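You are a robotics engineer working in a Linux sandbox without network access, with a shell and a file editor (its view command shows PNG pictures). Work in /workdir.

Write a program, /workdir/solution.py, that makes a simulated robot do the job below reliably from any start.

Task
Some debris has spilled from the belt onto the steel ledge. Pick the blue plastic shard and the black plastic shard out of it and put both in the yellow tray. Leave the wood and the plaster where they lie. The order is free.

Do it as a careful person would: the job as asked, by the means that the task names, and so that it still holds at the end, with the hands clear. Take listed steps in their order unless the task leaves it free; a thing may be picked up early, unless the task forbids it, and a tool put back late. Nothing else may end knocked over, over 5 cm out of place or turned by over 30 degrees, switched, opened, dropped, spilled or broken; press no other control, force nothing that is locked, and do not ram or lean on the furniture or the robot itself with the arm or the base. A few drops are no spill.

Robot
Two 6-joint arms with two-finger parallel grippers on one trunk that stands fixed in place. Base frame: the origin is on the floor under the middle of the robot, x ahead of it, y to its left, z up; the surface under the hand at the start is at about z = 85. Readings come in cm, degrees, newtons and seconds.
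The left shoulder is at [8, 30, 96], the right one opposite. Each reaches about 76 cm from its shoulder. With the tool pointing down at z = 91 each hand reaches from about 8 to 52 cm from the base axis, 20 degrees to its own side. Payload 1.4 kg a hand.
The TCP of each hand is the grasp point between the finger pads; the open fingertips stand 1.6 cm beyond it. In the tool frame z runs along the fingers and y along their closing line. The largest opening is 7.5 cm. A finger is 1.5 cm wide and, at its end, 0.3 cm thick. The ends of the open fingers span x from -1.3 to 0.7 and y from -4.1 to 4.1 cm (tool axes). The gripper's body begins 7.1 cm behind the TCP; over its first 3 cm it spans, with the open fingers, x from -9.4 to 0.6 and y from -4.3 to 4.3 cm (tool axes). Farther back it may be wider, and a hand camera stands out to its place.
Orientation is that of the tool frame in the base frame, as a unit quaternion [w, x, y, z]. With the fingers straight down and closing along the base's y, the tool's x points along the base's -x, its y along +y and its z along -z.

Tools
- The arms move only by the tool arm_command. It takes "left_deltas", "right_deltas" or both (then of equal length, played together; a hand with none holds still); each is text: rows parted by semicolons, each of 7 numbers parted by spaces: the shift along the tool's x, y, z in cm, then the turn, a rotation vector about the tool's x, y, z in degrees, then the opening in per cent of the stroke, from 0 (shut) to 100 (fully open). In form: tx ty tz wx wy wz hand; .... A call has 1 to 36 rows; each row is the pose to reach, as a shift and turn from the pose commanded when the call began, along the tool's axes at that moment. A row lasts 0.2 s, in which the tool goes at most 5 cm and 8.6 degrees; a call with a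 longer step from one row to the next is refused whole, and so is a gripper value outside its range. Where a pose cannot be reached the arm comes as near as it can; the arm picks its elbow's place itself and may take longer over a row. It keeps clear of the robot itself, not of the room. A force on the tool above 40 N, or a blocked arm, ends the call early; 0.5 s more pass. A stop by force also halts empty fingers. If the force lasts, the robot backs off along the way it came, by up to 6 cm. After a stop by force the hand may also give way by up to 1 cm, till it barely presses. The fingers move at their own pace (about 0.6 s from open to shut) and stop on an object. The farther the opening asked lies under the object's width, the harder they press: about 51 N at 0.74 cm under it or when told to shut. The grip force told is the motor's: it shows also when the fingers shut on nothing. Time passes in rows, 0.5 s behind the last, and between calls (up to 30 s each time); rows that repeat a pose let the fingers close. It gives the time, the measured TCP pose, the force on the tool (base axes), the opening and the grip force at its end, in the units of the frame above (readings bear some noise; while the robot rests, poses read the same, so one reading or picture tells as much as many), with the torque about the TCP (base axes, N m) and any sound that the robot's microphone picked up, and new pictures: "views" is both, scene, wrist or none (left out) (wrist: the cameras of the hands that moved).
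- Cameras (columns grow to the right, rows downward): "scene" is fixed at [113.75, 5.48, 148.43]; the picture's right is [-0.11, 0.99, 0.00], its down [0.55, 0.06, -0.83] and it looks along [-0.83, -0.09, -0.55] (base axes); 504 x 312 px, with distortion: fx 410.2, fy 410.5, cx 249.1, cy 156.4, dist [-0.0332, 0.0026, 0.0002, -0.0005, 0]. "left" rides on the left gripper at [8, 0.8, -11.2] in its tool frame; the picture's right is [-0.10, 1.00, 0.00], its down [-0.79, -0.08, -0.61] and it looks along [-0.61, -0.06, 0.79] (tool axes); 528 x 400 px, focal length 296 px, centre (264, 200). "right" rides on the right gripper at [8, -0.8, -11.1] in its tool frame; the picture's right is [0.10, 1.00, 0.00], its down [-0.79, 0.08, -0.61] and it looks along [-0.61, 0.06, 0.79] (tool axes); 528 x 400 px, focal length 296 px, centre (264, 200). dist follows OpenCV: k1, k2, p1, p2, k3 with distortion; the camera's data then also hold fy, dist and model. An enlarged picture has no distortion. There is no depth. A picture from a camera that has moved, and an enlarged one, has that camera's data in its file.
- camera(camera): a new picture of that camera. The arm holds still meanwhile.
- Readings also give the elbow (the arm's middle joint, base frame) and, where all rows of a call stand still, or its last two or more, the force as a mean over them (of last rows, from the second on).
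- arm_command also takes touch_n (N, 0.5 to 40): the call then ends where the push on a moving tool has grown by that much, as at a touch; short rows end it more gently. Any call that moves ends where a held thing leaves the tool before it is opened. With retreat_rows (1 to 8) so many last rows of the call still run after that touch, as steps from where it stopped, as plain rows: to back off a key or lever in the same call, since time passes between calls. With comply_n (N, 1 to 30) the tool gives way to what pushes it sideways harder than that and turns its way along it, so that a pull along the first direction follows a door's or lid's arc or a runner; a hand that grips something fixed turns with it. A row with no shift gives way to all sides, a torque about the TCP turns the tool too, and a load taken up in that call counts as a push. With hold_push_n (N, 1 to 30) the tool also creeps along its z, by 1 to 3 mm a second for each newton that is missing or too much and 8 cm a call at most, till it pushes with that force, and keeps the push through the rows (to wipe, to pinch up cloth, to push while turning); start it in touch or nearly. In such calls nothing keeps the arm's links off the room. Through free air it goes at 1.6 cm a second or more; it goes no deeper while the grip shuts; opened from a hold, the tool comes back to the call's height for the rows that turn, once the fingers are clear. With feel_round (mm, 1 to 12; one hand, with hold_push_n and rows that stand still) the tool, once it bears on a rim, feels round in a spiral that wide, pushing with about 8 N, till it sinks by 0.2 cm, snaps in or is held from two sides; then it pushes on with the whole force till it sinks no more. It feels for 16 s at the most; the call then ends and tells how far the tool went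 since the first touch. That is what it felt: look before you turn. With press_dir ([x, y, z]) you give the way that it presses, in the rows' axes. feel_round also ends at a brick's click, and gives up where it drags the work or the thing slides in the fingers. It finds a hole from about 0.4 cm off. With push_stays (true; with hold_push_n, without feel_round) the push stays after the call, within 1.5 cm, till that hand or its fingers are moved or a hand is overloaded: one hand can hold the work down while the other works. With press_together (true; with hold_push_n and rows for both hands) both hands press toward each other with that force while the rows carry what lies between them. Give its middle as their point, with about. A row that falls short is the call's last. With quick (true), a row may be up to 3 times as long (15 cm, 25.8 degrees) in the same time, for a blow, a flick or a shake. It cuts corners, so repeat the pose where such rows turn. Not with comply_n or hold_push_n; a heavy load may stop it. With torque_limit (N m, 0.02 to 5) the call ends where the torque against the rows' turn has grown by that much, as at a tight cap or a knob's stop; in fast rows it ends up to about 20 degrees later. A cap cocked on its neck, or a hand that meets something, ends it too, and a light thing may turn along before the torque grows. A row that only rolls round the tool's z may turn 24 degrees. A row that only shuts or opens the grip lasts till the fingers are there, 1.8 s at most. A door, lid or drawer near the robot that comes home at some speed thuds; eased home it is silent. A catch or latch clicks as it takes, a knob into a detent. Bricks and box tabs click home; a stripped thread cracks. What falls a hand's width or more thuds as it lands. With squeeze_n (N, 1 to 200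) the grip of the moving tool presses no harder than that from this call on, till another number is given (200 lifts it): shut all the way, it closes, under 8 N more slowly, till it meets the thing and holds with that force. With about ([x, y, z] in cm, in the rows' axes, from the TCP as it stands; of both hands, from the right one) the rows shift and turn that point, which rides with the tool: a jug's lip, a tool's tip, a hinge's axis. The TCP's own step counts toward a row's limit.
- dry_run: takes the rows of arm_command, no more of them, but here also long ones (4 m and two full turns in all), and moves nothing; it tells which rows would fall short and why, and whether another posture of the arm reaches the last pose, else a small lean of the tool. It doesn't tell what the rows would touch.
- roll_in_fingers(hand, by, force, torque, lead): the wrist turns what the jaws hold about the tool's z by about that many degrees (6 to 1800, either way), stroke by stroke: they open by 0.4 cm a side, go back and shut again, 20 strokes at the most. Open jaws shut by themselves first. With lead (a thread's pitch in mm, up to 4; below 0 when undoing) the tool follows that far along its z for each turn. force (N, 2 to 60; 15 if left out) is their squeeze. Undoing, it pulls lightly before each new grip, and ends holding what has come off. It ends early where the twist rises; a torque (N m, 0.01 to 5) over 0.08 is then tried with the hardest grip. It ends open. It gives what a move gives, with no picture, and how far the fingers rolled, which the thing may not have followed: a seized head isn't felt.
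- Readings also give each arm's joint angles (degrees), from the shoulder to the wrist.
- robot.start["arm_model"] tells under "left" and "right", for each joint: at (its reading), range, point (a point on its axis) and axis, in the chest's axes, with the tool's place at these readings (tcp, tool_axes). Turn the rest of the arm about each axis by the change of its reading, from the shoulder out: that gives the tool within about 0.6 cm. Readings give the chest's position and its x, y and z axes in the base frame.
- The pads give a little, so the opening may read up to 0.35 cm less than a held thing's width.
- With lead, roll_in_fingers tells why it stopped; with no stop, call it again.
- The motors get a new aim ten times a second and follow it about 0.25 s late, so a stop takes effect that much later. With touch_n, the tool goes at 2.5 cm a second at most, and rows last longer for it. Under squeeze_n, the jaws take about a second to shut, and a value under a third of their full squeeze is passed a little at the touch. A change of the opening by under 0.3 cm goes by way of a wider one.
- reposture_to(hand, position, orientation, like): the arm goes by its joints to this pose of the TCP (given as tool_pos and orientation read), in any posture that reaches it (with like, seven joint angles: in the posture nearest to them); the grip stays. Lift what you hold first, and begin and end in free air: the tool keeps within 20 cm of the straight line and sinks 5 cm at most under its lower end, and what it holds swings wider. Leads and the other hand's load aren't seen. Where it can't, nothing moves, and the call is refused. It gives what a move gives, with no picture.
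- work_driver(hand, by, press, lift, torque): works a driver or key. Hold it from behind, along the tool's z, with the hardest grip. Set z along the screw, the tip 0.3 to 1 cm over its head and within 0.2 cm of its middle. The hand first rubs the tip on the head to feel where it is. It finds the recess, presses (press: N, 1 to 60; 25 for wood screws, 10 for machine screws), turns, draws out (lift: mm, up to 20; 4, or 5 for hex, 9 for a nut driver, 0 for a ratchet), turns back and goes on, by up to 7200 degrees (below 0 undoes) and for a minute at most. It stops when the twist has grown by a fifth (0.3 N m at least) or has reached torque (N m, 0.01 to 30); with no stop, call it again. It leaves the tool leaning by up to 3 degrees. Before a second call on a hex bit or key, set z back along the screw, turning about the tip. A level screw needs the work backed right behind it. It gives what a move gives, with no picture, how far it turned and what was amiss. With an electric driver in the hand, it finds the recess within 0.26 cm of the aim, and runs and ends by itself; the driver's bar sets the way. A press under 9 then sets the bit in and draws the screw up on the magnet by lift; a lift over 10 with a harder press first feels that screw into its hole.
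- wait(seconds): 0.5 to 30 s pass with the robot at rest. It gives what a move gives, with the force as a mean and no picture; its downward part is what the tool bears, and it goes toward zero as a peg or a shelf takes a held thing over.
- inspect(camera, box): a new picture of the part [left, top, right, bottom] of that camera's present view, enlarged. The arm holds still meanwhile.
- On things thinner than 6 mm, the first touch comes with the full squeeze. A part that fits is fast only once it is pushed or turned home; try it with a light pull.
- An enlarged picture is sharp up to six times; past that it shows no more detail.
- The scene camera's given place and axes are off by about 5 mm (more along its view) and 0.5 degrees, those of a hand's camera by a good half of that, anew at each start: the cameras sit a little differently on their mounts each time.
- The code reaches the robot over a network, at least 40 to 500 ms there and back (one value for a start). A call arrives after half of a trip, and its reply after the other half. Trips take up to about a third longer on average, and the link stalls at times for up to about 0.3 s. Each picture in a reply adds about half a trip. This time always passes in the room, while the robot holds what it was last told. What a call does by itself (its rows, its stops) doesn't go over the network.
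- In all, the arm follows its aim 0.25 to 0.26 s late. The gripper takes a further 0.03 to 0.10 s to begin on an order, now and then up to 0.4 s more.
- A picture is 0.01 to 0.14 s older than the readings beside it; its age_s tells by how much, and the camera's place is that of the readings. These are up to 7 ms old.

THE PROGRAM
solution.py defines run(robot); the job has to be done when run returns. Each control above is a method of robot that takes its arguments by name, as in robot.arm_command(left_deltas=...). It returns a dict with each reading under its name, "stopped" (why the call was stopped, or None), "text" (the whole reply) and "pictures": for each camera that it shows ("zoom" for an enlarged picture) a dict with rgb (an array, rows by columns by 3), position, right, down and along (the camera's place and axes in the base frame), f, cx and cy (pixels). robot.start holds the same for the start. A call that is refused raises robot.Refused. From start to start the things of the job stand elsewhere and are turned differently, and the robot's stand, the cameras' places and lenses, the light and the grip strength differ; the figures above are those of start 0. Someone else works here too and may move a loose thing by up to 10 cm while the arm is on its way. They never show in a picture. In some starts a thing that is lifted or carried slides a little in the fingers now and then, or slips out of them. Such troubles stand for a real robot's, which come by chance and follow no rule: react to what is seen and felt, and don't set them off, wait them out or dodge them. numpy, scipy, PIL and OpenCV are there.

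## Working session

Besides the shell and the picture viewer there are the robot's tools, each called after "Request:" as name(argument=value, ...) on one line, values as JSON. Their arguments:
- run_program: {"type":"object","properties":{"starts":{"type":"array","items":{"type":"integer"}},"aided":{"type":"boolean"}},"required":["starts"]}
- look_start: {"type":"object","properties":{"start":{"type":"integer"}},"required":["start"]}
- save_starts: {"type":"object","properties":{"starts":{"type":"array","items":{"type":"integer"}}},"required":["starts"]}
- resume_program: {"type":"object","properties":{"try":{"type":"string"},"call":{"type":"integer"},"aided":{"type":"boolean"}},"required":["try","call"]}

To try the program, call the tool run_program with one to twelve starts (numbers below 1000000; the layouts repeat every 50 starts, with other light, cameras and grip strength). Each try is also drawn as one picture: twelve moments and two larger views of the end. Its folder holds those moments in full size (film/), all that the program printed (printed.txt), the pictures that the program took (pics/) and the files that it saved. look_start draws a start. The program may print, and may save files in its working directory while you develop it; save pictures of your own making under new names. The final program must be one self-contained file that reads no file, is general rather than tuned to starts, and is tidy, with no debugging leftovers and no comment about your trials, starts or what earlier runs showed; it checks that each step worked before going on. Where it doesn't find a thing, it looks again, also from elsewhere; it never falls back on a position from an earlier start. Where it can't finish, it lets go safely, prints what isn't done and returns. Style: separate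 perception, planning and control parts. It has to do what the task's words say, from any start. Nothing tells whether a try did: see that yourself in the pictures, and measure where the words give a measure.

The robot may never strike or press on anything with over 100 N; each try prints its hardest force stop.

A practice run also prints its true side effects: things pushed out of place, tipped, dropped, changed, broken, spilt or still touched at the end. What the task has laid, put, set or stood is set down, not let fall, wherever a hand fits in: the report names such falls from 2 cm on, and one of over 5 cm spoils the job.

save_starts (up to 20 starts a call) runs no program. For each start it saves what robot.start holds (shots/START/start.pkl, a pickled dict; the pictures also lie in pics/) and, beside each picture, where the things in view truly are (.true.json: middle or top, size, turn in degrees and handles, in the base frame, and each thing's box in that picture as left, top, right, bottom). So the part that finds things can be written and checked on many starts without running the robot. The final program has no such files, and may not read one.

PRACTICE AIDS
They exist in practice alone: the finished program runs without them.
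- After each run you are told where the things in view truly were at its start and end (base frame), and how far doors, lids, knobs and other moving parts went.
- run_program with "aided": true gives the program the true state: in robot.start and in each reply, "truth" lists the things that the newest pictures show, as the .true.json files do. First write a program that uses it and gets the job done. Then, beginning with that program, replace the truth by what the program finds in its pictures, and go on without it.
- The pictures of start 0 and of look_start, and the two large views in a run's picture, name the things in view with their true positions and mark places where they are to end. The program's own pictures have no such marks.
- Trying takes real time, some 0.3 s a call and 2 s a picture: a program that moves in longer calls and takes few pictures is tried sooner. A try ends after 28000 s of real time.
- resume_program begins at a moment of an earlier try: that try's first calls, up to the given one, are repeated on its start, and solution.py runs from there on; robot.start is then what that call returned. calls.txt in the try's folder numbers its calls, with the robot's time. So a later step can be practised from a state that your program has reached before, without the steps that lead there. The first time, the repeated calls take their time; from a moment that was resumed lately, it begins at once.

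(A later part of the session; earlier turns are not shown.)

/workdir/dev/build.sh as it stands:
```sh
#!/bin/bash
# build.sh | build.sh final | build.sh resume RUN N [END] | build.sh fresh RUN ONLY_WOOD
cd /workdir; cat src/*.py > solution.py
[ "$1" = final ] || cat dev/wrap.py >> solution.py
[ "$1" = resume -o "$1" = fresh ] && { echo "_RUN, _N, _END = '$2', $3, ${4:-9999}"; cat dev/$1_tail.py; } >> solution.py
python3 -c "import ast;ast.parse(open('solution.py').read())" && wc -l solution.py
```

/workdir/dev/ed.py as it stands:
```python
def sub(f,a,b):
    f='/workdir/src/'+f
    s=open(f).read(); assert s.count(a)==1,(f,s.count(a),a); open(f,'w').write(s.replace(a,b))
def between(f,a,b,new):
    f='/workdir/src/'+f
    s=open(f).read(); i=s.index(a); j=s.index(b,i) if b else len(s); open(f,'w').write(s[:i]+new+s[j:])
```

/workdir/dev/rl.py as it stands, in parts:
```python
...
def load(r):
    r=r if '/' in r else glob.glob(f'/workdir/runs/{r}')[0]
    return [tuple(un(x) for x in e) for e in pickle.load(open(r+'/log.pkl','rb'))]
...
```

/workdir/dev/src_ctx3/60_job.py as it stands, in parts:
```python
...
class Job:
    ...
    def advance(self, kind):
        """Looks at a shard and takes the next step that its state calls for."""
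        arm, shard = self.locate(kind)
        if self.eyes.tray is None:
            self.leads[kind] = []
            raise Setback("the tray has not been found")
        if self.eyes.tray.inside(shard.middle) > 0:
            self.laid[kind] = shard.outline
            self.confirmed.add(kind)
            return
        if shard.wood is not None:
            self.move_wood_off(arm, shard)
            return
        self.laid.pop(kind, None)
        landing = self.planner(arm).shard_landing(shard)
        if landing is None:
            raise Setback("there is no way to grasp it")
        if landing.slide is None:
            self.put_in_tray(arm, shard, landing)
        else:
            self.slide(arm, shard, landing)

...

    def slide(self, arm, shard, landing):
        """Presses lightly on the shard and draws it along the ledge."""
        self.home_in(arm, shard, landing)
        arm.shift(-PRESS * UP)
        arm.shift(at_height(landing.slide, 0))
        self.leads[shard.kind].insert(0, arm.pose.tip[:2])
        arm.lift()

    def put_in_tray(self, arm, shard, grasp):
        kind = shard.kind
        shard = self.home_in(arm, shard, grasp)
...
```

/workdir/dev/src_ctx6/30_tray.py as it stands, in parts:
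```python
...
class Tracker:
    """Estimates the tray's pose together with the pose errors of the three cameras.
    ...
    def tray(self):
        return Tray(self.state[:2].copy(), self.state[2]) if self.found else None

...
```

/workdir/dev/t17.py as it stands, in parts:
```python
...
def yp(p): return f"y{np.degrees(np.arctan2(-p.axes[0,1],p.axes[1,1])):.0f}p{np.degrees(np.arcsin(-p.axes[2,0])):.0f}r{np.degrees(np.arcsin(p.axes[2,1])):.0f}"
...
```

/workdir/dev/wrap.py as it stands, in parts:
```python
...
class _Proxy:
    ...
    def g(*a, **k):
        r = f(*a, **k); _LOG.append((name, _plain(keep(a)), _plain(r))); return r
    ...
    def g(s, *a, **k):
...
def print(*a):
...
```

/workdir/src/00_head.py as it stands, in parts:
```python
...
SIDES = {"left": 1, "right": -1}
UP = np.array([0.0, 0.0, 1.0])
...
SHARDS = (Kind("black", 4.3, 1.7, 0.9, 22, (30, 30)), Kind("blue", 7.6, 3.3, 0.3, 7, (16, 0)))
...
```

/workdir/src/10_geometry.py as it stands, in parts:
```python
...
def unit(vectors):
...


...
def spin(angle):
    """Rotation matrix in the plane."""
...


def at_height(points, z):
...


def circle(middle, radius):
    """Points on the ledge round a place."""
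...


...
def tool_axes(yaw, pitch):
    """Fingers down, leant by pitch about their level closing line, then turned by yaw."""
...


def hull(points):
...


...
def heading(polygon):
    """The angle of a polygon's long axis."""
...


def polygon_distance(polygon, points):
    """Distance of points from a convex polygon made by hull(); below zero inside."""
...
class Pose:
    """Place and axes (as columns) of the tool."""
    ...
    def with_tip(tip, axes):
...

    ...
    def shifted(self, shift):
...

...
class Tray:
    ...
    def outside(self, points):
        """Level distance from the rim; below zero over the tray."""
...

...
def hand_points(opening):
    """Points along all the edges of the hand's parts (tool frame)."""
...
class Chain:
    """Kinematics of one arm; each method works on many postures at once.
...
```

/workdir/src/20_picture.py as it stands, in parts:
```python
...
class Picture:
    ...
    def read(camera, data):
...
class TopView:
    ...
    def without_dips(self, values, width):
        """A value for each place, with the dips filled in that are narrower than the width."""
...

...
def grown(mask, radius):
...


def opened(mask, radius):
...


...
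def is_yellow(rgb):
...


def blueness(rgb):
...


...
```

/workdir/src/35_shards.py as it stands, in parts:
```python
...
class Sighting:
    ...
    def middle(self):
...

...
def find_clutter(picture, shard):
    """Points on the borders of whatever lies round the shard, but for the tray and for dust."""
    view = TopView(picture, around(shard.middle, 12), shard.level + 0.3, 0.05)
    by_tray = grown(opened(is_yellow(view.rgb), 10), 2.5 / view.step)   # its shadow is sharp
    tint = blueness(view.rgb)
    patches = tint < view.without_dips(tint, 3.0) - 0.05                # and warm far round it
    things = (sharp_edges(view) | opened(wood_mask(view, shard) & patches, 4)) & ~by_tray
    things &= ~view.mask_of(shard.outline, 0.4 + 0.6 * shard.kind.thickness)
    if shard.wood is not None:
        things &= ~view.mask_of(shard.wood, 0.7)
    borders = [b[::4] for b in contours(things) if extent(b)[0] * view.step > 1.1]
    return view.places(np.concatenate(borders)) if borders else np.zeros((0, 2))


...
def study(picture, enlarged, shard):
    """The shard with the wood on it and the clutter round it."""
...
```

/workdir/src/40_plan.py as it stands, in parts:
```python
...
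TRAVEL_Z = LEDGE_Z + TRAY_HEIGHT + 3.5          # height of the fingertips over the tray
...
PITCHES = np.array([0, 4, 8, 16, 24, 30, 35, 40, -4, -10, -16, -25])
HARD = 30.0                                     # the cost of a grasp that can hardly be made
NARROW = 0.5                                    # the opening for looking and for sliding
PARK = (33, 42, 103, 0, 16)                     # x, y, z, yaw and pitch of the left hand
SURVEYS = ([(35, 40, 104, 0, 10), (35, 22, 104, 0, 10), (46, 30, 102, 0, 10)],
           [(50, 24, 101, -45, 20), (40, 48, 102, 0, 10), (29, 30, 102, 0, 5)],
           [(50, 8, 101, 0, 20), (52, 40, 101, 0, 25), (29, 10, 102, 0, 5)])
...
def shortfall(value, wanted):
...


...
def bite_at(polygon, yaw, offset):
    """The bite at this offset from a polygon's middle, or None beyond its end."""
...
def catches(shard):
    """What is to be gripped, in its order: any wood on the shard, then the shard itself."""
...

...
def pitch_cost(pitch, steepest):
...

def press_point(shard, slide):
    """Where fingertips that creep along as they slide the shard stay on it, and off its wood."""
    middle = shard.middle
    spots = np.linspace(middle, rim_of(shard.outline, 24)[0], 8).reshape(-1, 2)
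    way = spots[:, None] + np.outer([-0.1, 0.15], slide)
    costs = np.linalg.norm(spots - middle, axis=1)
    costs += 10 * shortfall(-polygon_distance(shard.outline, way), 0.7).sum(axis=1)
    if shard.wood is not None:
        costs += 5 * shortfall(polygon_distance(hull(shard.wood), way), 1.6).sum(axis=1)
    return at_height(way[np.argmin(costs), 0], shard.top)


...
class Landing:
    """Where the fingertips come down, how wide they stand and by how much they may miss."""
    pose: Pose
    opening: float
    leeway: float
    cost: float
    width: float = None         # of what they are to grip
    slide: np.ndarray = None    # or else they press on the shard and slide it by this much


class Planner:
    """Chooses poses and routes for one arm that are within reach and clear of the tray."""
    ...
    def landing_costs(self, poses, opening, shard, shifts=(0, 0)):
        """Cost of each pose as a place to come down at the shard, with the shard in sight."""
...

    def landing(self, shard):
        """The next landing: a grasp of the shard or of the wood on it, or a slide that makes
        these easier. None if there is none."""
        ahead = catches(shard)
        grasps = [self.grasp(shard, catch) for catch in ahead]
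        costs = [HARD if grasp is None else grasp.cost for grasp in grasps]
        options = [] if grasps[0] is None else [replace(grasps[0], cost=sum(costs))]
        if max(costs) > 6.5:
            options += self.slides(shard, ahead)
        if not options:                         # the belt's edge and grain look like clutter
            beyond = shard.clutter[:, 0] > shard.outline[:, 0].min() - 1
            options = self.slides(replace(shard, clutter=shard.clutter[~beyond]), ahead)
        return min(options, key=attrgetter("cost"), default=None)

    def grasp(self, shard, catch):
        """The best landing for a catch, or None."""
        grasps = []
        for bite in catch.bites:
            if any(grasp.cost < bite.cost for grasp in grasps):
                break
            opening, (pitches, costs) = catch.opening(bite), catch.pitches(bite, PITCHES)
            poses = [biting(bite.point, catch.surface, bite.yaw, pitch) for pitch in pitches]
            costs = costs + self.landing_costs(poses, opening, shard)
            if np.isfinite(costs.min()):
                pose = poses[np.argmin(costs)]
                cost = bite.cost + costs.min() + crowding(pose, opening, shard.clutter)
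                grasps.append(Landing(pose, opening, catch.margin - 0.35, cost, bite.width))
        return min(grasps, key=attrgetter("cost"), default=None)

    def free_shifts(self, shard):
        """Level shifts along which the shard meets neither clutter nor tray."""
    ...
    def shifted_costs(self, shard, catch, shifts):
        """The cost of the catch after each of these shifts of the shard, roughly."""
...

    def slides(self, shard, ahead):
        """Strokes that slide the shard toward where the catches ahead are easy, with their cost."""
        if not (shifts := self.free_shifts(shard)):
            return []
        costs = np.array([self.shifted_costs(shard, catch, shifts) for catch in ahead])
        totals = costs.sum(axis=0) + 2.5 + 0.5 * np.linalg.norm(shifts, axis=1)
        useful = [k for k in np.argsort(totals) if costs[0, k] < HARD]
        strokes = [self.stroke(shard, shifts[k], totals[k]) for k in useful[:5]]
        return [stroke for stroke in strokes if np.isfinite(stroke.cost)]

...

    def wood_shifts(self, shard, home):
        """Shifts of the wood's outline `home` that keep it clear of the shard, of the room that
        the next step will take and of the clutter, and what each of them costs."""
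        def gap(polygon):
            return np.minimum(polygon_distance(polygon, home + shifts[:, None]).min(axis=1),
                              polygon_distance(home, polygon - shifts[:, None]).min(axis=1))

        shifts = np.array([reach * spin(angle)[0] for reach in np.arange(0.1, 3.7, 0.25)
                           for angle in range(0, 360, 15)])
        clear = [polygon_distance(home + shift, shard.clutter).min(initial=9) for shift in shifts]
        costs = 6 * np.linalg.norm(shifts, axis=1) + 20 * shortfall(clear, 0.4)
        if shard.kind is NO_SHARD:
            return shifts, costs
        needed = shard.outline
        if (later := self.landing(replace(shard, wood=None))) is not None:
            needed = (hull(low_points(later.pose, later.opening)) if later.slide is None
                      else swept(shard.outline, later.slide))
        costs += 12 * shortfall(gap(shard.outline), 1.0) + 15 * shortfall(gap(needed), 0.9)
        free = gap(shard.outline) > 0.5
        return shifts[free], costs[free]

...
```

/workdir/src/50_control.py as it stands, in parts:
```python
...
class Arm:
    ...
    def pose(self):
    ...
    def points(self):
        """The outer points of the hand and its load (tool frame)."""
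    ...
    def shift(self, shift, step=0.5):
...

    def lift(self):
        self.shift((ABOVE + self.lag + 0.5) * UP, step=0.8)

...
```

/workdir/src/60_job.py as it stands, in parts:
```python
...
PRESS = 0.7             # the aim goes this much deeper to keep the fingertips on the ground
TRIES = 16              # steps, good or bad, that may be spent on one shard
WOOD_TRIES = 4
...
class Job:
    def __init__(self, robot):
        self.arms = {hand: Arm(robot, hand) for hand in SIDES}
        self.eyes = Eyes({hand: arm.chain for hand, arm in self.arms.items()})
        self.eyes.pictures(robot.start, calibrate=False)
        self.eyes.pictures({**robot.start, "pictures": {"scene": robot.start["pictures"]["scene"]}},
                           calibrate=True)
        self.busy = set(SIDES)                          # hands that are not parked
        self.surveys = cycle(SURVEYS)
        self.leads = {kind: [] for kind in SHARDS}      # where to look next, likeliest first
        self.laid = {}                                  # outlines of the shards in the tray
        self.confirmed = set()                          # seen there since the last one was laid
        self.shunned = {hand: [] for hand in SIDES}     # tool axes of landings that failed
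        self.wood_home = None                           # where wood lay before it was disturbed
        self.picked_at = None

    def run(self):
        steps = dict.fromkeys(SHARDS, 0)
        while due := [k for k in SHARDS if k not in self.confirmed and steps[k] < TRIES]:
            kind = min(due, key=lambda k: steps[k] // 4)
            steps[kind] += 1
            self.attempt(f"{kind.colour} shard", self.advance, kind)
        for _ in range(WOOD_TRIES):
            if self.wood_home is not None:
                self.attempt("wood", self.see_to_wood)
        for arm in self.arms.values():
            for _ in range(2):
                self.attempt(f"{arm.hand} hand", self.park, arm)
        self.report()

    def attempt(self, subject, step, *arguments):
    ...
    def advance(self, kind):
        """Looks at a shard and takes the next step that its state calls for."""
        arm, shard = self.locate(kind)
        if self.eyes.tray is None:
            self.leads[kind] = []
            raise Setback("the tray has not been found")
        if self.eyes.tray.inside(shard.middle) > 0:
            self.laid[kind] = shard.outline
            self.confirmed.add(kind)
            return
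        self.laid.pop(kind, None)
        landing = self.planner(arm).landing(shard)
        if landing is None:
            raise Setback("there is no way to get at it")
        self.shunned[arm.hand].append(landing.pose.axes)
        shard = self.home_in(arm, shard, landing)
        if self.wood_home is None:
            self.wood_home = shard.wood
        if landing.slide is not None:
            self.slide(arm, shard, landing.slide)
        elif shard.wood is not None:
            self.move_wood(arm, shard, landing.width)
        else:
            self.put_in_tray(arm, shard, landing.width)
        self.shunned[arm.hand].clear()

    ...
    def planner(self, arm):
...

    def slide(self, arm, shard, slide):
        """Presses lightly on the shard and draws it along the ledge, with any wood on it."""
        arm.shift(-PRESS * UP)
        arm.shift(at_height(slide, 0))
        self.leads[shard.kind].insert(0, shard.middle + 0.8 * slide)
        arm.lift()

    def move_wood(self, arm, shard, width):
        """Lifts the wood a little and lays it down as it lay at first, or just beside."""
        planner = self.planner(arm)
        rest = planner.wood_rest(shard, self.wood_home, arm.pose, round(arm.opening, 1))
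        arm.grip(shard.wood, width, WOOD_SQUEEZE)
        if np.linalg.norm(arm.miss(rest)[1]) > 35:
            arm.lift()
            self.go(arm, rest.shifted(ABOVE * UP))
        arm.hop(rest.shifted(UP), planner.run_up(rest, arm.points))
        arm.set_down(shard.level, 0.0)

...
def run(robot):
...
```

View /workdir/dev/m1.png

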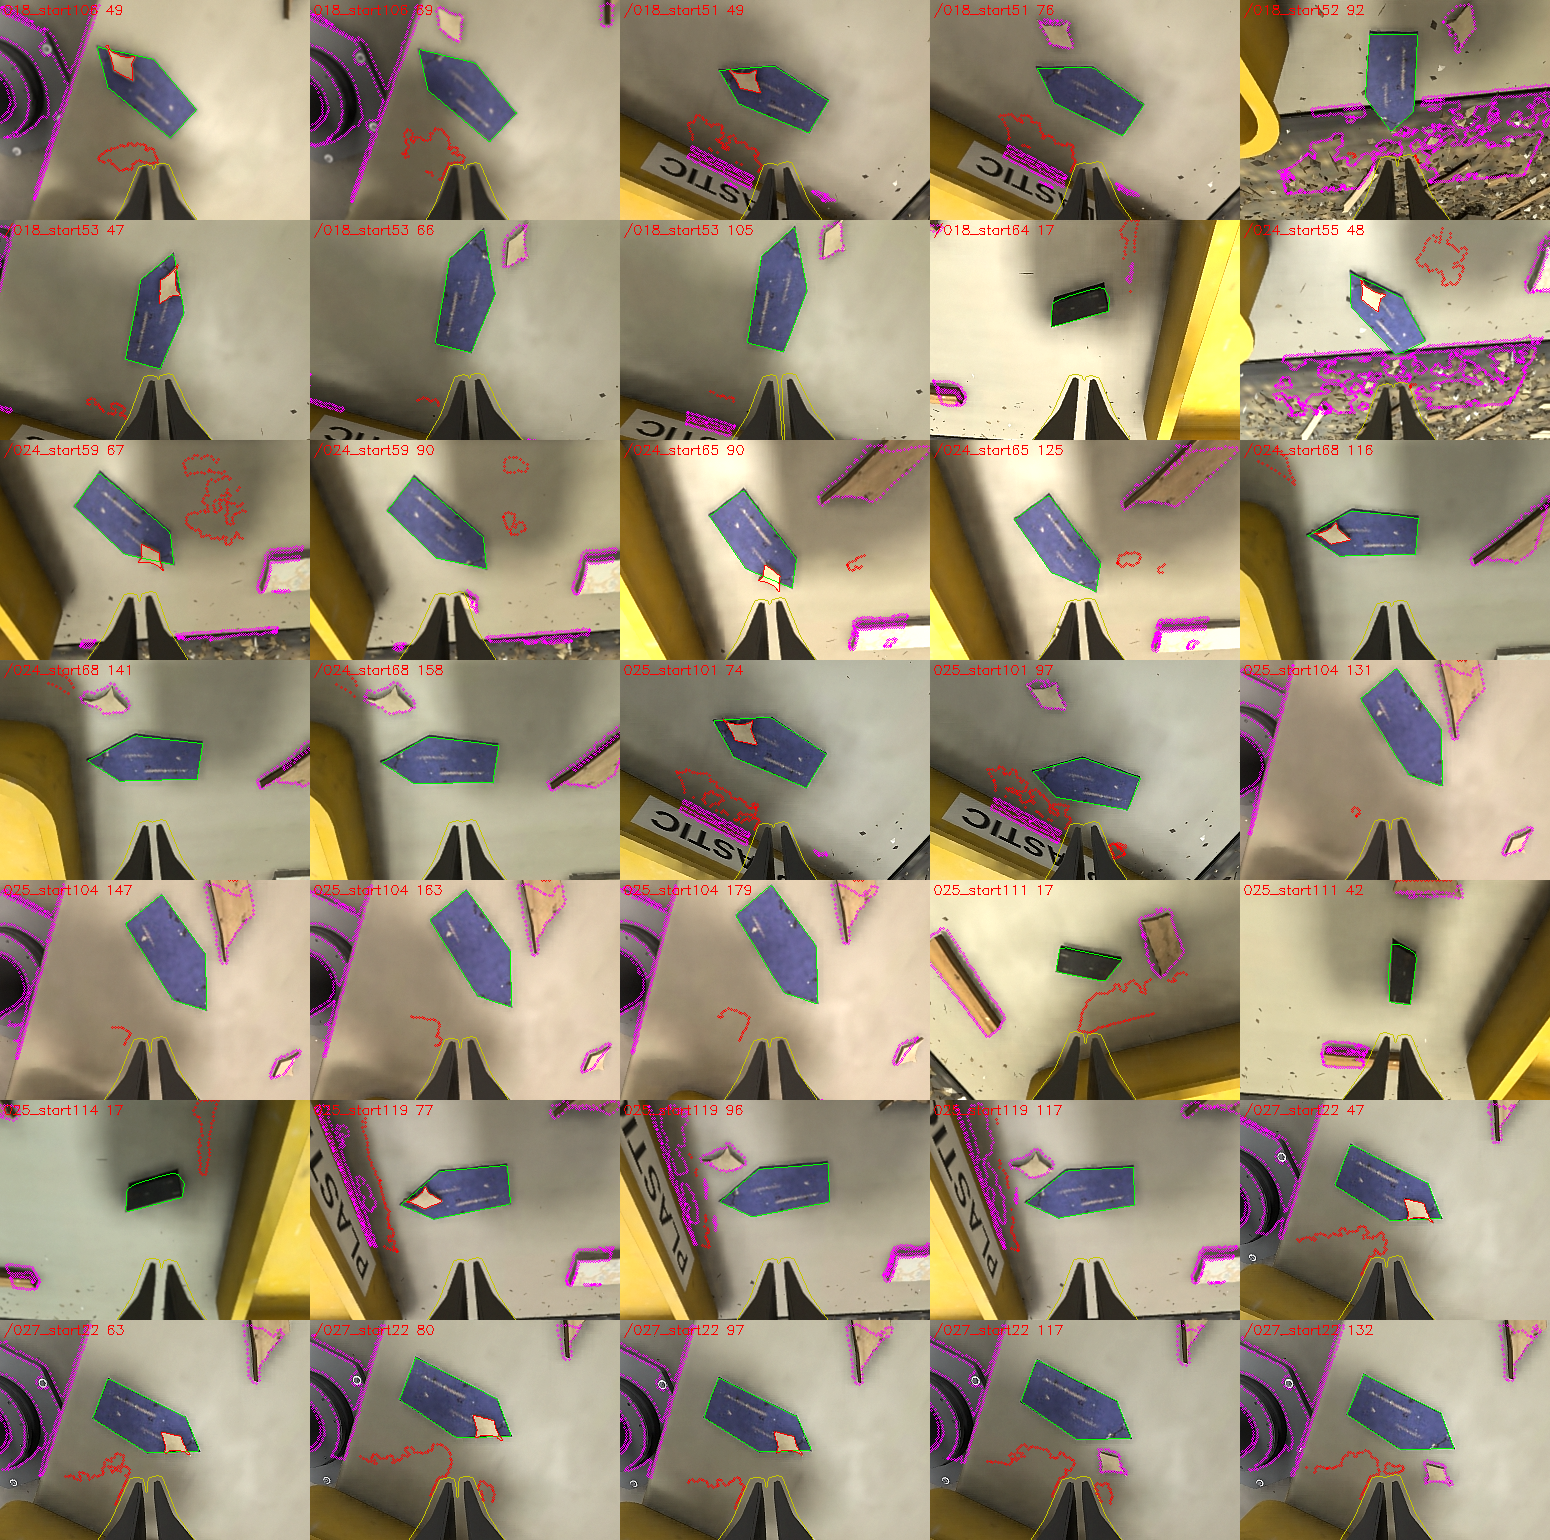

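```bash
cd /workdir; cat > /tmp/e.py <<'E'
exec(open('/workdir/dev/ed.py').read())
sub('35_shards.py','''    by_tray = grown(opened(is_yellow(view.rgb), 10), 2.5 / view.step)   # its shadow is sharp
    tint = blueness(view.rgb)
    patches = tint < view.without_dips(tint, 3.0) - 0.05                # and warm far round it
''','''    by_tray = grown(opened(is_yellow(view.rgb), 10), 2.5 / view.step)   # its shadow is sharp
    tint = blueness(view.rgb)
    patches = tint < view.without_dips(tint, 3.0) - 0.05                # wide shadows are warm too
''')
sub('40_plan.py','''NARROW = 0.5                                    # the opening for looking and for sliding
''','''NARROW = 0.5                                    # the opening for looking and for sliding
GIVE = 1.5                                      # the soft joints take up this much of a slide
NUDGE = 45                                      # a push at one end turns a shard by this much
''')
sub('40_plan.py','''    slide: np.ndarray = None    # or else they press on the shard and slide it by this much
''','''    slide: np.ndarray = None    # or else they move the shard by a level stroke of this much
    on_top: bool = False        # pressing on the shard, rather than pushing at its side
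''')
between('40_plan.py','    def landing(self, shard):','    def grasp(self, shard, catch):','''    def landing(self, shard, slides_made=0):
        """The next landing: a grasp of the shard or of the wood on it, or a slide that makes
        these easier. None if there is none. Each slide made counts against a further one."""
        ahead, toll = catches(shard), 2.5 + 0.4 * slides_made ** 2
        grasps = [self.grasp(shard, catch) for catch in ahead]
        costs = [HARD if grasp is None else grasp.cost for grasp in grasps]
        options = [] if grasps[0] is None else [replace(grasps[0], cost=sum(costs))]
        if max(costs) > toll + 4:
            options += self.slides(shard, ahead, toll)
        if not options:                         # the belt's edge and grain look like clutter
            beyond = shard.clutter[:, 0] > shard.outline[:, 0].min() - 1
            options = self.slides(replace(shard, clutter=shard.clutter[~beyond]), ahead, toll)
        return min(options or self.nudges(shard), key=attrgetter("cost"), default=None)

''')
between('40_plan.py','    def slides(self, shard, ahead):','    def wood_shifts(','''    def slides(self, shard, ahead, toll):
        """Strokes that draw the shard toward where the catches ahead are easy."""
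        if not (shifts := self.free_shifts(shard)):
            return []
        costs = np.array([self.shifted_costs(shard, catch, shifts) for catch in ahead])
        totals = costs.sum(axis=0) + toll + 0.5 * np.linalg.norm(shifts, axis=1)
        strokes = []
        for k in [k for k in np.argsort(totals) if costs[0, k] < HARD][:5]:
            slide = slide_toward(shard, shifts[k])
            strokes += self.strokes(shard, press_point(shard, slide), slide, totals[k])
        return [replace(stroke, on_top=True) for stroke in strokes]

    def nudges(self, shard):
        """Pushes at an end of the shard that turn it to lie more across the arm's reach.

        Upright fingers reach farthest when they close along the reach.
        """
        length, strokes = shard.kind.length, []
        outward = unit(shard.middle - self.chain.points[0, :2])
        for yaw, side in product(heading(shard.outline) + np.array([0, 180]), (1, -1)):
            end = bite_at(shard.outline, yaw, length / 3)
            if end is None or abs(end.wedge) > 22:
                continue
            along, across = spin(yaw).T
            pivot, swing = shard.middle - 0.4 * length * along, spin(side * NUDGE)
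            contact = end.point - side * across * end.width / 2
            push = swing @ (contact - pivot) + pivot - contact
            tip = contact - 1.5 * unit(push)
            turned = (shard.outline - pivot) @ swing.T + pivot
            needed = hull(np.r_[shard.outline, turned, circle(tip, 0.7)[:, :2]])
            if self.tray.outside(needed).min() > 0:
                clear = polygon_distance(needed, shard.clutter).min(initial=9)
                cost = 10 * abs(swing @ along @ outward) + 20 * shortfall(clear, 0.5)
                strokes += self.strokes(shard, at_height(tip, shard.level), push + unit(push), cost)
        return strokes

    def strokes(self, shard, tip, slide, cost):
        """The easiest landing for a level stroke from the tip, in a list; or an empty list."""
        stances = list(product(range(-150, 151, 15), PITCHES))
        poses = [Pose.with_tip(tip, tool_axes(*stance)) for stance in stances]
        ends = [pose.shifted(at_height(slide, 0)) for pose in poses]
        strain = np.maximum(self.landing_costs(poses, NARROW, shard),
                            self.strain(ends, hand_points(NARROW)))
        awkward = [0.01 * abs(yaw) + pitch_cost(pitch, 55) for yaw, pitch in stances]
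        if np.isinf(strain[best := np.argmin(strain + awkward)]):
            return []
        return [Landing(poses[best], NARROW, 0.4, cost + 0.2 * strain[best], slide=slide)]

''')
sub('40_plan.py','''def press_point(shard, slide):''','''def slide_toward(shard, shift):
    """A stroke along the shift, so short that the fingertips, which creep on the shard, stay on
    it and over ground that has been seen."""
    longest = min(np.linalg.norm(shift) + GIVE, 3 + shard.kind.width)
    slides = np.outer(np.linspace(longest, 2 * GIVE, 10), unit(shift))
    seen = polygon_distance(shard.field, shard.middle + slides) < -1.5
    return slides[np.argmax(seen) if seen.any() else -1]


def press_point(shard, slide):''')
sub('60_job.py','''        self.shunned = {hand: [] for hand in SIDES}     # tool axes of landings that failed
''','''        self.shunned = {hand: [] for hand in SIDES}     # tool axes of landings that failed
        self.slides_made = dict.fromkeys(SHARDS, 0)
''')
sub('60_job.py','''    def run(self):
        steps =''','''    def run(self):
        for arm in self.arms.values():
            self.attempt(f"{arm.hand} hand", arm.rise)
        steps =''')
sub('50_control.py','''    def lift(self):''','''    def rise(self):
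        """Goes straight up with the fingers as they are, for something may stand between them."""
        self.shift(shortfall(self.pose.tip[2], TRAVEL_Z) * UP, step=1.2)

    def lift(self):''')
sub('60_job.py','self.planner(arm).landing(shard)','self.planner(arm).landing(shard, self.slides_made[kind])')
sub('60_job.py','self.slide(arm, shard, landing.slide)','self.slide(arm, shard, landing)')
between('60_job.py','    def slide(self, arm, shard, slide):','    def move_wood(','''    def slide(self, arm, shard, landing):
        """Moves the shard a little along the ledge, with any wood on it."""
        self.slides_made[shard.kind] += 1
        if landing.on_top:
            arm.shift(-PRESS * UP)
        arm.shift(at_height(landing.slide, 0))
        self.leads[shard.kind].insert(0, shard.middle + 0.6 * landing.slide)
        arm.lift()

''')
sub('60_job.py','TRIES = 16 ','TRIES = 20 ')
E
python3 /tmp/e.py; grep -n '.\{101,\}' src/*.py
cat > dev/t31.py <<'E'
__name__='y'; exec(open('/workdir/dev/t17.py').read())
L=load('/workdir/runs/'+sys.argv[1]); n=0
for e in L:
    if e[0]=='call': n=e[4]
    if e[0]=='>home_in': state=e[1][3]
    if e[0]=='study' and e[2].kind.colour=='blue':
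        p,z,s0=e[1]; sh=study(p,z,s0); ch=Chain(L[0][3],'left'); ch.error=state[Tracker.SLOTS['left']]; t=time.time()
        pl=Planner(ch,Tray(state[:2],state[2]),[]); g=pl.landing(sh)
        print(n,sh.middle.round(1),round(heading(sh.outline)),sh.wood is not None, g and (g.pose.tip.round(1),yp(g.pose),g.slide,g.on_top,round(g.cost,1)),round(time.time()-t))
        if g and g.slide is not None and not g.on_top: print('   ',[(x.pose.tip.round(1),x.slide.round(1),round(x.cost,1)) for x in pl.nudges(sh)])
E
python3 dev/t31.py 027_start25;python3 dev/t31.py 027_start22
```

```text
77 [66.7 30.1] 164 True (array([66.6, 29.9, 85.3]), 'y-0p35r0', array([-6., -0.]), True, 41.7) 9
95 [62.7 30. ] 164 True (array([62.4, 30.3, 85.3]), 'y-0p30r0', array([-5.93333333, -0.        ]), True, 11.6) 9
122 [58.7 29.9] 165 True (array([58.8, 30.6, 85.3]), 'y-0p24r0', array([-4.54184767, -1.65309736]), True, 10.0) 9
140 [54.3 28.8] 165 True (array([56. , 27.5, 85.3]), 'y-10p16r0', None, False, 32.1) 9
160 [55.  28.6] 165 False (array([51.6, 26.4, 85. ]), 'y-0p8r0', array([2.0952164 , 4.98374937]), False, 6.2) 6
    [(array([53.1, 32.2, 85. ]), array([-0.7, -5.4]), 8.5), (array([51.6, 26.4, 85. ]), array([2.1, 5. ]), 6.2)]
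163 [54.9 28.4] 164 False (array([53.1, 32. , 85. ]), 'y-0p8r0', array([-0.78010372, -5.36247002]), False, 8.6) 4
    [(array([53.1, 32. , 85. ]), array([-0.8, -5.4]), 8.6), (array([51.5, 26.3, 85. ]), array([2.2, 4.9]), 9.7)]
166 [54.9 28.4] 165 False (array([51.5, 26.4, 85. ]), 'y-0p8r0', array([2.14644795, 4.95638054]), False, 8.3) 5
    [(array([53.1, 32.1, 85. ]), array([-0.8, -5.4]), 8.5), (array([51.5, 26.4, 85. ]), array([2.1, 5. ]), 8.3)]
169 [54.9 28.5] 165 False (array([51.5, 26.4, 85. ]), 'y-0p8r0', array([2.15781133, 4.95421556]), False, 8.4) 5
    [(array([53.1, 32.1, 85. ]), array([-0.8, -5.4]), 8.5), (array([51.5, 26.4, 85. ]), array([2.2, 5. ]), 8.4)]
172 [54.9 28.5] 165 False (array([51.4, 26.4, 85. ]), 'y-0p8r0', array([2.15573355, 4.95568837]), False, 8.5) 4
    [(array([53. , 32.2, 85. ]), array([-0.8, -5.4]), 8.5), (array([51.4, 26.4, 85. ]), array([2.2, 5. ]), 8.5)]
175 [55.  28.5] 164 False (array([51.5, 26.4, 85. ]), 'y-0p8r0', array([2.16935585, 4.95123208]), False, 7.6) 6
    [(array([53.2, 32.1, 85. ]), array([-0.8, -5.4]), 8.6), (array([51.5, 26.4, 85. ]), array([2.2, 5. ]), 7.6)]
47 [41.8 35.2] 0 True (array([44.1, 34.8, 85.3]), 'y15p-0r0', None, False, 2.3) 1
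63 [41.5 35.5] 1 True (array([43.8, 35.1, 85.3]), 'y20p-0r0', None, False, 2.5) 0
80 [41.8 35.5] 0 True (array([44.2, 35.1, 85.3]), 'y15p-0r0', None, False, 2.2) 1
97 [41.7 35.8] 1 True (array([44.1, 35.4, 85.3]), 'y15p-0r0', None, False, 2.2) 0
117 [41.8 35.7] 0 False (array([42.1, 35.7, 85. ]), 'y-6p-4r0', None, False, 1.3) 0
132 [41.6 35.7] 0 False (array([41.9, 35.6, 85. ]), 'y-6p-4r0', None, False, 1.3) 0
147 [41.3 35.9] 0 False (array([41.6, 35.8, 85. ]), 'y-6p-4r0', None, False, 1.3) 0
163 [41.1 36. ] 180 False (array([41.4, 35.9, 85. ]), 'y-6p-4r0', None, False, 1.3) 0
178 [40.8 36. ] 180 False (array([41.1, 35.9, 85. ]), 'y-6p-4r0', None, False, 1.3) 0
194 [40.8 36.3] 180 False (array([41.1, 36.2, 85. ]), 'y-6p-4r0', None, False, 1.3) 0
209 [40.8 36.7] 180 False (array([41.1, 36.6, 85. ]), 'y-6p-4r0', None, False, 1.3) 0
238 [43.5 16.3] 165 False (array([43.7, 16.2, 85. ]), 'y-18p-4r0', None, False, 1.4) 0
```

```bash
cd /workdir; dev/build.sh; cat dev/fresh_tail.py
```

```text
1944 solution.py
# start a fresh Job from a resumed moment, with the wood's home taken from the log
_C = {'Pose': Pose, 'Picture': Picture, 'Sighting': Sighting, 'Kind': Kind}
def _un(v):
    if isinstance(v, dict) and '_c' in v: return _C[v['_c']](**{k: _un(x) for k, x in v.items() if k != '_c'}) if v['_c'] in _C else v
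    return [_un(x) for x in v] if isinstance(v, list) else v
class _Fresh:
    def __init__(s, r, L):
        s._r = r; s.Refused = r.Refused; o = r.start
        o = r.arm_command(views='both', **{h + '_deltas': f"0 0 0 0 0 0 {min(100, o[h + '_width'] / .075):.1f}" for h in SIDES})
        s.start = {**L[0][3], **o}
    def __getattr__(s, n): return getattr(s._r, n)
_run2, _init = run, Job.__init__
def run(robot):
    L = _pickle.load(open('/workdir/runs/%s/log.pkl' % _RUN, 'rb'))
    p, z, s0 = _un(next(e for e in L if e[0] == 'study' and e[2]['wood'] is not None)[1])
    def init(s, r):
        _init(s, r); s.wood_home = study(p, z, find_shards(p, SHARDS[1], around(s0.middle, 15), 85, .05)[0]).wood
        if _N: s.confirmed = set(SHARDS)
    Job.__init__ = init
    _run2(_Fresh(robot, L))
```

Request:
run_program(starts=[25,75,125,28,22,78], aided=true)

```text
start 25: the program ran to its end; ended at 633 s after 261 calls; force stops 0; side effects: none; picture: runs/028_start25/film.png
truly, at the start (base frame, cm): plastic shard middle [67.4, 29.9, 85.1], turned -14.0 degrees; plastic tray middle [64.6, 3.8, 88.7], turned 1.0 degrees; plastic shard middle [65.8, -19.3, 85.4], turned -31.0 degrees; chipboard chip middle [60.0, -25.8, 85.4], turned -90.0 degrees; pine stick middle [59.0, 41.0, 85.4], turned -50.0 degrees; plywood chip middle [74.0, -28.9, 85.6], turned -90.0 degrees; small plasterboard piece middle [74.0, 44.0, 85.4], turned -90.0 degrees
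truly, at the end (base frame, cm): plastic shard middle [55.5, 8.2, 85.5], turned 7.0 degrees; plastic tray middle [64.6, 3.9, 88.7], turned 1.0 degrees; plastic shard middle [56.1, -0.8, 85.8], turned 4.0 degrees; pine stick middle [59.0, 41.0, 85.4], turned -50.0 degrees; chipboard chip middle [60.0, -25.8, 85.4], turned -90.0 degrees; pine splinter middle [66.9, 28.7, 85.2], turned -21.0 degrees; small plasterboard piece middle [74.0, 44.0, 85.4], turned -90.0 degrees
the black shard lies in the tray
the blue shard lies in the tray

start 75: the program ran to its end; ended at 729 s after 336 calls; force stops 0; side effects: none; picture: runs/028_start75/film.png
truly, at the start (base frame, cm): plastic shard middle [67.4, 29.9, 85.1], turned -14.0 degrees; plastic tray middle [64.6, 3.8, 88.7], turned 1.0 degrees; plastic shard middle [65.8, -19.3, 85.4], turned -31.0 degrees; chipboard chip middle [60.0, -25.8, 85.4], turned -90.0 degrees; pine stick middle [59.0, 41.0, 85.4], turned -50.0 degrees; pine splinter middle [69.3, 29.0, 85.5], turned -21.0 degrees; plywood chip middle [74.0, -28.9, 85.6], turned -90.0 degrees; small plasterboard piece middle [74.0, 44.0, 85.4], turned -90.0 degrees
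truly, at the end (base frame, cm): plastic shard middle [56.8, 6.1, 85.5], turned 8.0 degrees; plastic tray middle [64.6, 3.8, 88.7], turned 1.0 degrees; plastic shard middle [55.5, -0.9, 85.8], turned 4.0 degrees; pine stick middle [59.0, 41.0, 85.4], turned -50.0 degrees; chipboard chip middle [60.0, -25.8, 85.4], turned -90.0 degrees; pine splinter middle [66.3, 28.8, 85.2], turned -25.0 degrees; small plasterboard piece middle [74.0, 44.0, 85.4], turned -90.0 degrees
blue shard: the fingers do not come down where they should
the black shard lies in the tray
the blue shard lies in the tray

start 125: the program ran to its end; ended at 631 s after 247 calls; force stops 0; side effects: none; picture: runs/028_start125/film.png
truly, at the start (base frame, cm): plastic shard middle [67.4, 29.9, 85.1], turned -14.0 degrees; plastic tray middle [64.6, 3.8, 88.7], turned 1.0 degrees; plastic shard middle [65.8, -19.3, 85.4], turned -31.0 degrees; chipboard chip middle [60.0, -25.8, 85.4], turned -90.0 degrees; pine stick middle [59.0, 41.0, 85.4], turned -50.0 degrees; pine splinter middle [69.3, 29.0, 85.5], turned -21.0 degrees; plywood chip middle [74.0, -28.9, 85.6], turned -90.0 degrees; small plasterboard piece middle [74.0, 44.0, 85.4], turned -90.0 degrees
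truly, at the end (base frame, cm): plastic shard middle [54.6, 8.1, 85.5], turned -169.0 degrees; plastic tray middle [64.6, 3.9, 88.7], turned 1.0 degrees; plastic shard middle [56.0, -0.9, 85.8], turned 3.0 degrees; pine stick middle [59.0, 41.0, 85.4], turned -50.0 degrees; chipboard chip middle [60.0, -25.8, 85.4], turned -90.0 degrees; pine splinter middle [66.9, 29.5, 85.2], turned -22.0 degrees; small plasterboard piece middle [74.0, 44.0, 85.4], turned -90.0 degrees
the black shard lies in the tray
the blue shard lies in the tray

start 28: the program ran to its end; ended at 561 s after 244 calls; force stops 0; side effects: none; picture: runs/028_start28/film.png
truly, at the start (base frame, cm): plastic shard middle [64.2, 35.8, 85.1], turned -82.0 degrees; plastic tray middle [47.7, 15.4, 88.7], turned -86.0 degrees; plastic shard middle [57.6, -9.2, 85.4], turned -164.0 degrees; chipboard chip middle [45.0, -20.8, 85.4], turned -90.0 degrees; pine stick middle [44.0, 46.0, 85.4], turned -50.0 degrees; plywood chip middle [59.0, -23.9, 85.6], turned -90.0 degrees; small plasterboard piece middle [59.0, 49.0, 85.4], turned -90.0 degrees; pine splinter middle [75.7, 32.8, 85.3], turned -48.0 degrees; pine splinter middle [75.8, 25.0, 85.3], turned -34.0 degrees; pine splinter middle [76.2, 38.8, 85.2], turned -66.0 degrees; pine splinter middle [80.4, 43.0, 85.2], turned -38.0 degrees; plaster lump middle [77.4, 9.2, 85.6], turned -47.0 degrees; weathered offcut middle [78.9, -11.8, 85.7], turned -136.0 degrees; pine splinter middle [74.9, 55.7, 85.2], turned -90.0 degrees; plaster lump middle [79.1, -11.0, 86.9], turned -62.0 degrees
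truly, at the end (base frame, cm): plastic shard middle [45.5, 21.7, 85.5], turned 173.0 degrees; plastic tray middle [47.7, 15.6, 88.7], turned -86.0 degrees; plastic shard middle [44.4, 7.0, 85.8], turned -163.0 degrees; pine stick middle [44.0, 46.0, 85.4], turned -50.0 degrees; chipboard chip middle [45.0, -20.8, 85.4], turned -90.0 degrees; small plasterboard piece middle [59.0, 49.0, 85.4], turned -90.0 degrees; pine splinter middle [62.9, 36.6, 85.2], turned -97.0 degrees; plywood chip middle [59.0, -23.9, 85.6], turned -90.0 degrees; chipboard chip middle [74.8, -43.8, 86.8], turned -130.0 degrees; weathered splinter middle [75.7, -47.1, 89.2], turned -127.0 degrees
truly, parts that move: emergency stop slides from 0 (shut) to 8 (open) mm: 0 at the start, 0 to 0 on the way, 0 at the end
black shard: the fingers do not come down where they should
black shard: it is not to be seen
the black shard lies in the tray
the blue shard lies in the tray

start 22: the program ran to its end; ended at 280 s after 103 calls; force stops 0; side effects: none; picture: runs/028_start22/film.png
truly, at the start (base frame, cm): plastic shard middle [42.4, 35.4, 85.1], turned 1.0 degrees; plastic tray middle [49.8, 13.6, 88.7], turned -4.0 degrees; plastic shard middle [52.4, -23.1, 85.4], turned -127.0 degrees; pine stick middle [44.0, 46.0, 85.4], turned -50.0 degrees; pine splinter middle [44.4, 35.1, 85.5], turned -6.0 degrees; chipboard chip middle [45.0, -20.8, 85.4], turned -90.0 degrees; plywood chip middle [59.0, -23.9, 85.6], turned -90.0 degrees; small plasterboard piece middle [59.0, 49.0, 85.4], turned -90.0 degrees; pine splinter middle [76.2, 38.8, 85.2], turned -66.0 degrees; pine splinter middle [75.7, 32.8, 85.3], turned -48.0 degrees; pine splinter middle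 [74.9, 55.7, 85.2], turned -90.0 degrees; pine splinter middle [75.8, 25.0, 85.3], turned -34.0 degrees; pine splinter middle [80.4, 43.0, 85.2], turned -38.0 degrees; weathered offcut middle [78.9, -11.8, 85.7], turned -136.0 degrees
truly, at the end (base frame, cm): plastic shard middle [43.9, 16.1, 85.5], turned -13.0 degrees; plastic tray middle [49.7, 13.6, 88.7], turned -4.0 degrees; plastic shard middle [40.1, 8.6, 85.8], turned -99.0 degrees; pine stick middle [44.0, 46.0, 85.4], turned -50.0 degrees; pine splinter middle [45.6, 32.7, 85.2], turned -8.0 degrees; chipboard chip middle [45.0, -20.8, 85.4], turned -90.0 degrees; small plasterboard piece middle [59.0, 49.0, 85.4], turned -90.0 degrees; plywood chip middle [59.0, -23.9, 85.6], turned -90.0 degrees
the black shard lies in the tray
the blue shard lies in the tray

start 78: the program ran to its end; ended at 441 s after 194 calls; force stops 0; side effects: none; picture: runs/028_start78/film.png
truly, at the start (base frame, cm): plastic shard middle [64.2, 35.8, 85.1], turned -82.0 degrees; plastic tray middle [47.7, 15.4, 88.7], turned -86.0 degrees; plastic shard middle [57.6, -9.2, 85.4], turned -164.0 degrees; chipboard chip middle [45.0, -20.8, 85.4], turned -90.0 degrees; pine stick middle [44.0, 46.0, 85.4], turned -50.0 degrees; plywood chip middle [59.0, -23.9, 85.6], turned -90.0 degrees; pine splinter middle [64.1, 33.7, 85.5], turned -89.0 degrees; small plasterboard piece middle [59.0, 49.0, 85.4], turned -90.0 degrees; pine splinter middle [75.7, 32.8, 85.3], turned -48.0 degrees; pine splinter middle [75.8, 25.0, 85.3], turned -34.0 degrees; weathered splinter middle [77.0, -29.3, 86.5], turned -117.0 degrees; chipboard chip middle [74.8, -43.8, 86.8], turned -130.0 degrees;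 pine splinter middle [77.6, -40.5, 86.8], turned -103.0 degrees; weathered splinter middle [75.7, -47.1, 89.2], turned -127.0 degrees; chipboard piece middle [79.7, -28.3, 85.6], turned -66.0 degrees; pine splinter middle [80.8, -30.5, 86.5], turned -127.0 degrees
truly, at the end (base frame, cm): plastic shard middle [45.8, 21.5, 85.5], turned 173.0 degrees; plastic tray middle [47.7, 15.7, 88.7], turned -86.0 degrees; plastic shard middle [44.6, 7.0, 85.8], turned -163.0 degrees; pine stick middle [44.0, 46.0, 85.4], turned -50.0 degrees; chipboard chip middle [45.0, -20.8, 85.4], turned -90.0 degrees; small plasterboard piece middle [59.0, 49.0, 85.4], turned -90.0 degrees; pine splinter middle [63.5, 36.9, 85.2], turned -95.0 degrees; plywood chip middle [59.0, -23.9, 85.6], turned -90.0 degrees; chipboard chip middle [74.8, -43.8, 86.8], turned -130.0 degrees; weathered splinter middle [75.7, -47.1, 89.2], turned -127.0 degrees
the black shard lies in the tray
the blue shard lies in the tray
```

```bash
cd /workdir && ls && ls runs | tail -20 && python3 dev/sum.py 028 | head -150
```

```text
dev
pics
runs
shots
solution.py
src
start0
026_start20
026_start21
026_start22
026_start23
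026_start24
026_start25
026_start26
026_start27
026_start28
026_start29
027_start22
027_start23
027_start25
027_start28
028_start125
028_start22
028_start25
028_start28
028_start75
028_start78
028_start125 SS |19 r slide y-0p40c9.... |41 r slide y-0p35c9.... |63 r black y-24p30c6...w1.6w1.6w1.6w1.6 |92 l slide y-0p40c41.... |117 l slide y-0p30c14..... |146 l slide y-0p24c14... |162 l slide y-0p16c14... |178 l wood y-0p16c35...w1.4 |198 l slide y-0p16c5... |214 l blue y120p-0c18...w3.2w3.2w3.1w3.1 W1.4/0 calls 247 cpu 164 wood 2.5cm -1deg tray 0.1cm 0deg
028_start22 SS |19 r black y48p8c1...w1.6w1.6w1.6w1.6 |50 l wood y15p-0c2...w1.4 |70 l blue y-12p-4c1...w4.5w3.4w3.4w3.4 W2.5/0 calls 103 cpu 48 wood 2.7cm -2deg tray 0.1cm 0deg
028_start25 SS |19 r slide y-0p40c9.... |41 r black y-24p30c7...w1.6w1.6w1.6w1.6 |73 l slide y-0p35c42.... |95 l slide y-0p30c12... |112 l slide y-0p24c13.... |138 l slide y-0p16c13... |156 l wood y-0p16c32...w1.4 |178 l slide y-0p8c8... |195 l slide y-0p8c4... |212 l slide y-0p16c23... |228 l blue y66p-0c22...w3.2w3.2w3.2w3.1 W2.3/6 calls 261 cpu 163 wood 2.4cm 0deg tray 0.1cm 0deg
028_start28 SS |19 r black y12p24c3...... [47: black shard: the fingers do not come down where they should] [53: black shard: it is not to be seen]SS |70 r black y6p30c10...w1.6w1.6w1.6w1.6 |105 l slide y-30p40c14.... |128 l slide y-30p30c12.... |152 l slide y-30p24c12... |168 l slide y-15p24c13.... |192 l wood y110p-4c10...w1.4 |212 l blue y114p-0c10...w3.4w3.4w3.4w3.4 W2.5/-6 calls 244 cpu 144 wood 3.1cm -8deg tray 0.2cm 0deg
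028_start75 SS |19 r slide y-0p40c9..... |49 r slide y-0p35c9.... |72 r black y-24p30c7...w1.6w1.6w1.6w1.6 |105 l slide y-0p40c41...... [135: blue shard: the fingers do not come down where they should] |138 l slide y30p40c42.... |161 l slide y-0p35c40..... |192 l slide y-0p30c15.... |215 l slide y-0p24c15... |231 l slide y-0p24c17... |248 l slide y-0p16c19... |264 l wood y-5p16c32...w1.4 |285 l slide y-0p16c22... |301 l blue y-30p-0c26...w3.0w3.0w3.0w3.0 W3.9/0 calls 336 cpu 195 wood 3.0cm -4deg tray 0.0cm 0deg
028_start78 SS |19 r black y12p24c4...w1.6w1.6w1.6w1.6 |56 l slide y-30p40c13.... |77 l slide y-30p30c13.... |99 l slide y-30p24c12.... |121 l slide y-15p16c13.... |142 l wood y115p-0c8...w1.4 |162 l blue y114p-0c10...w3.5w3.4w3.4w3.4 W2.7/0 calls 194 cpu 114 wood 3.3cm -6deg tray 0.3cm 0deg
```

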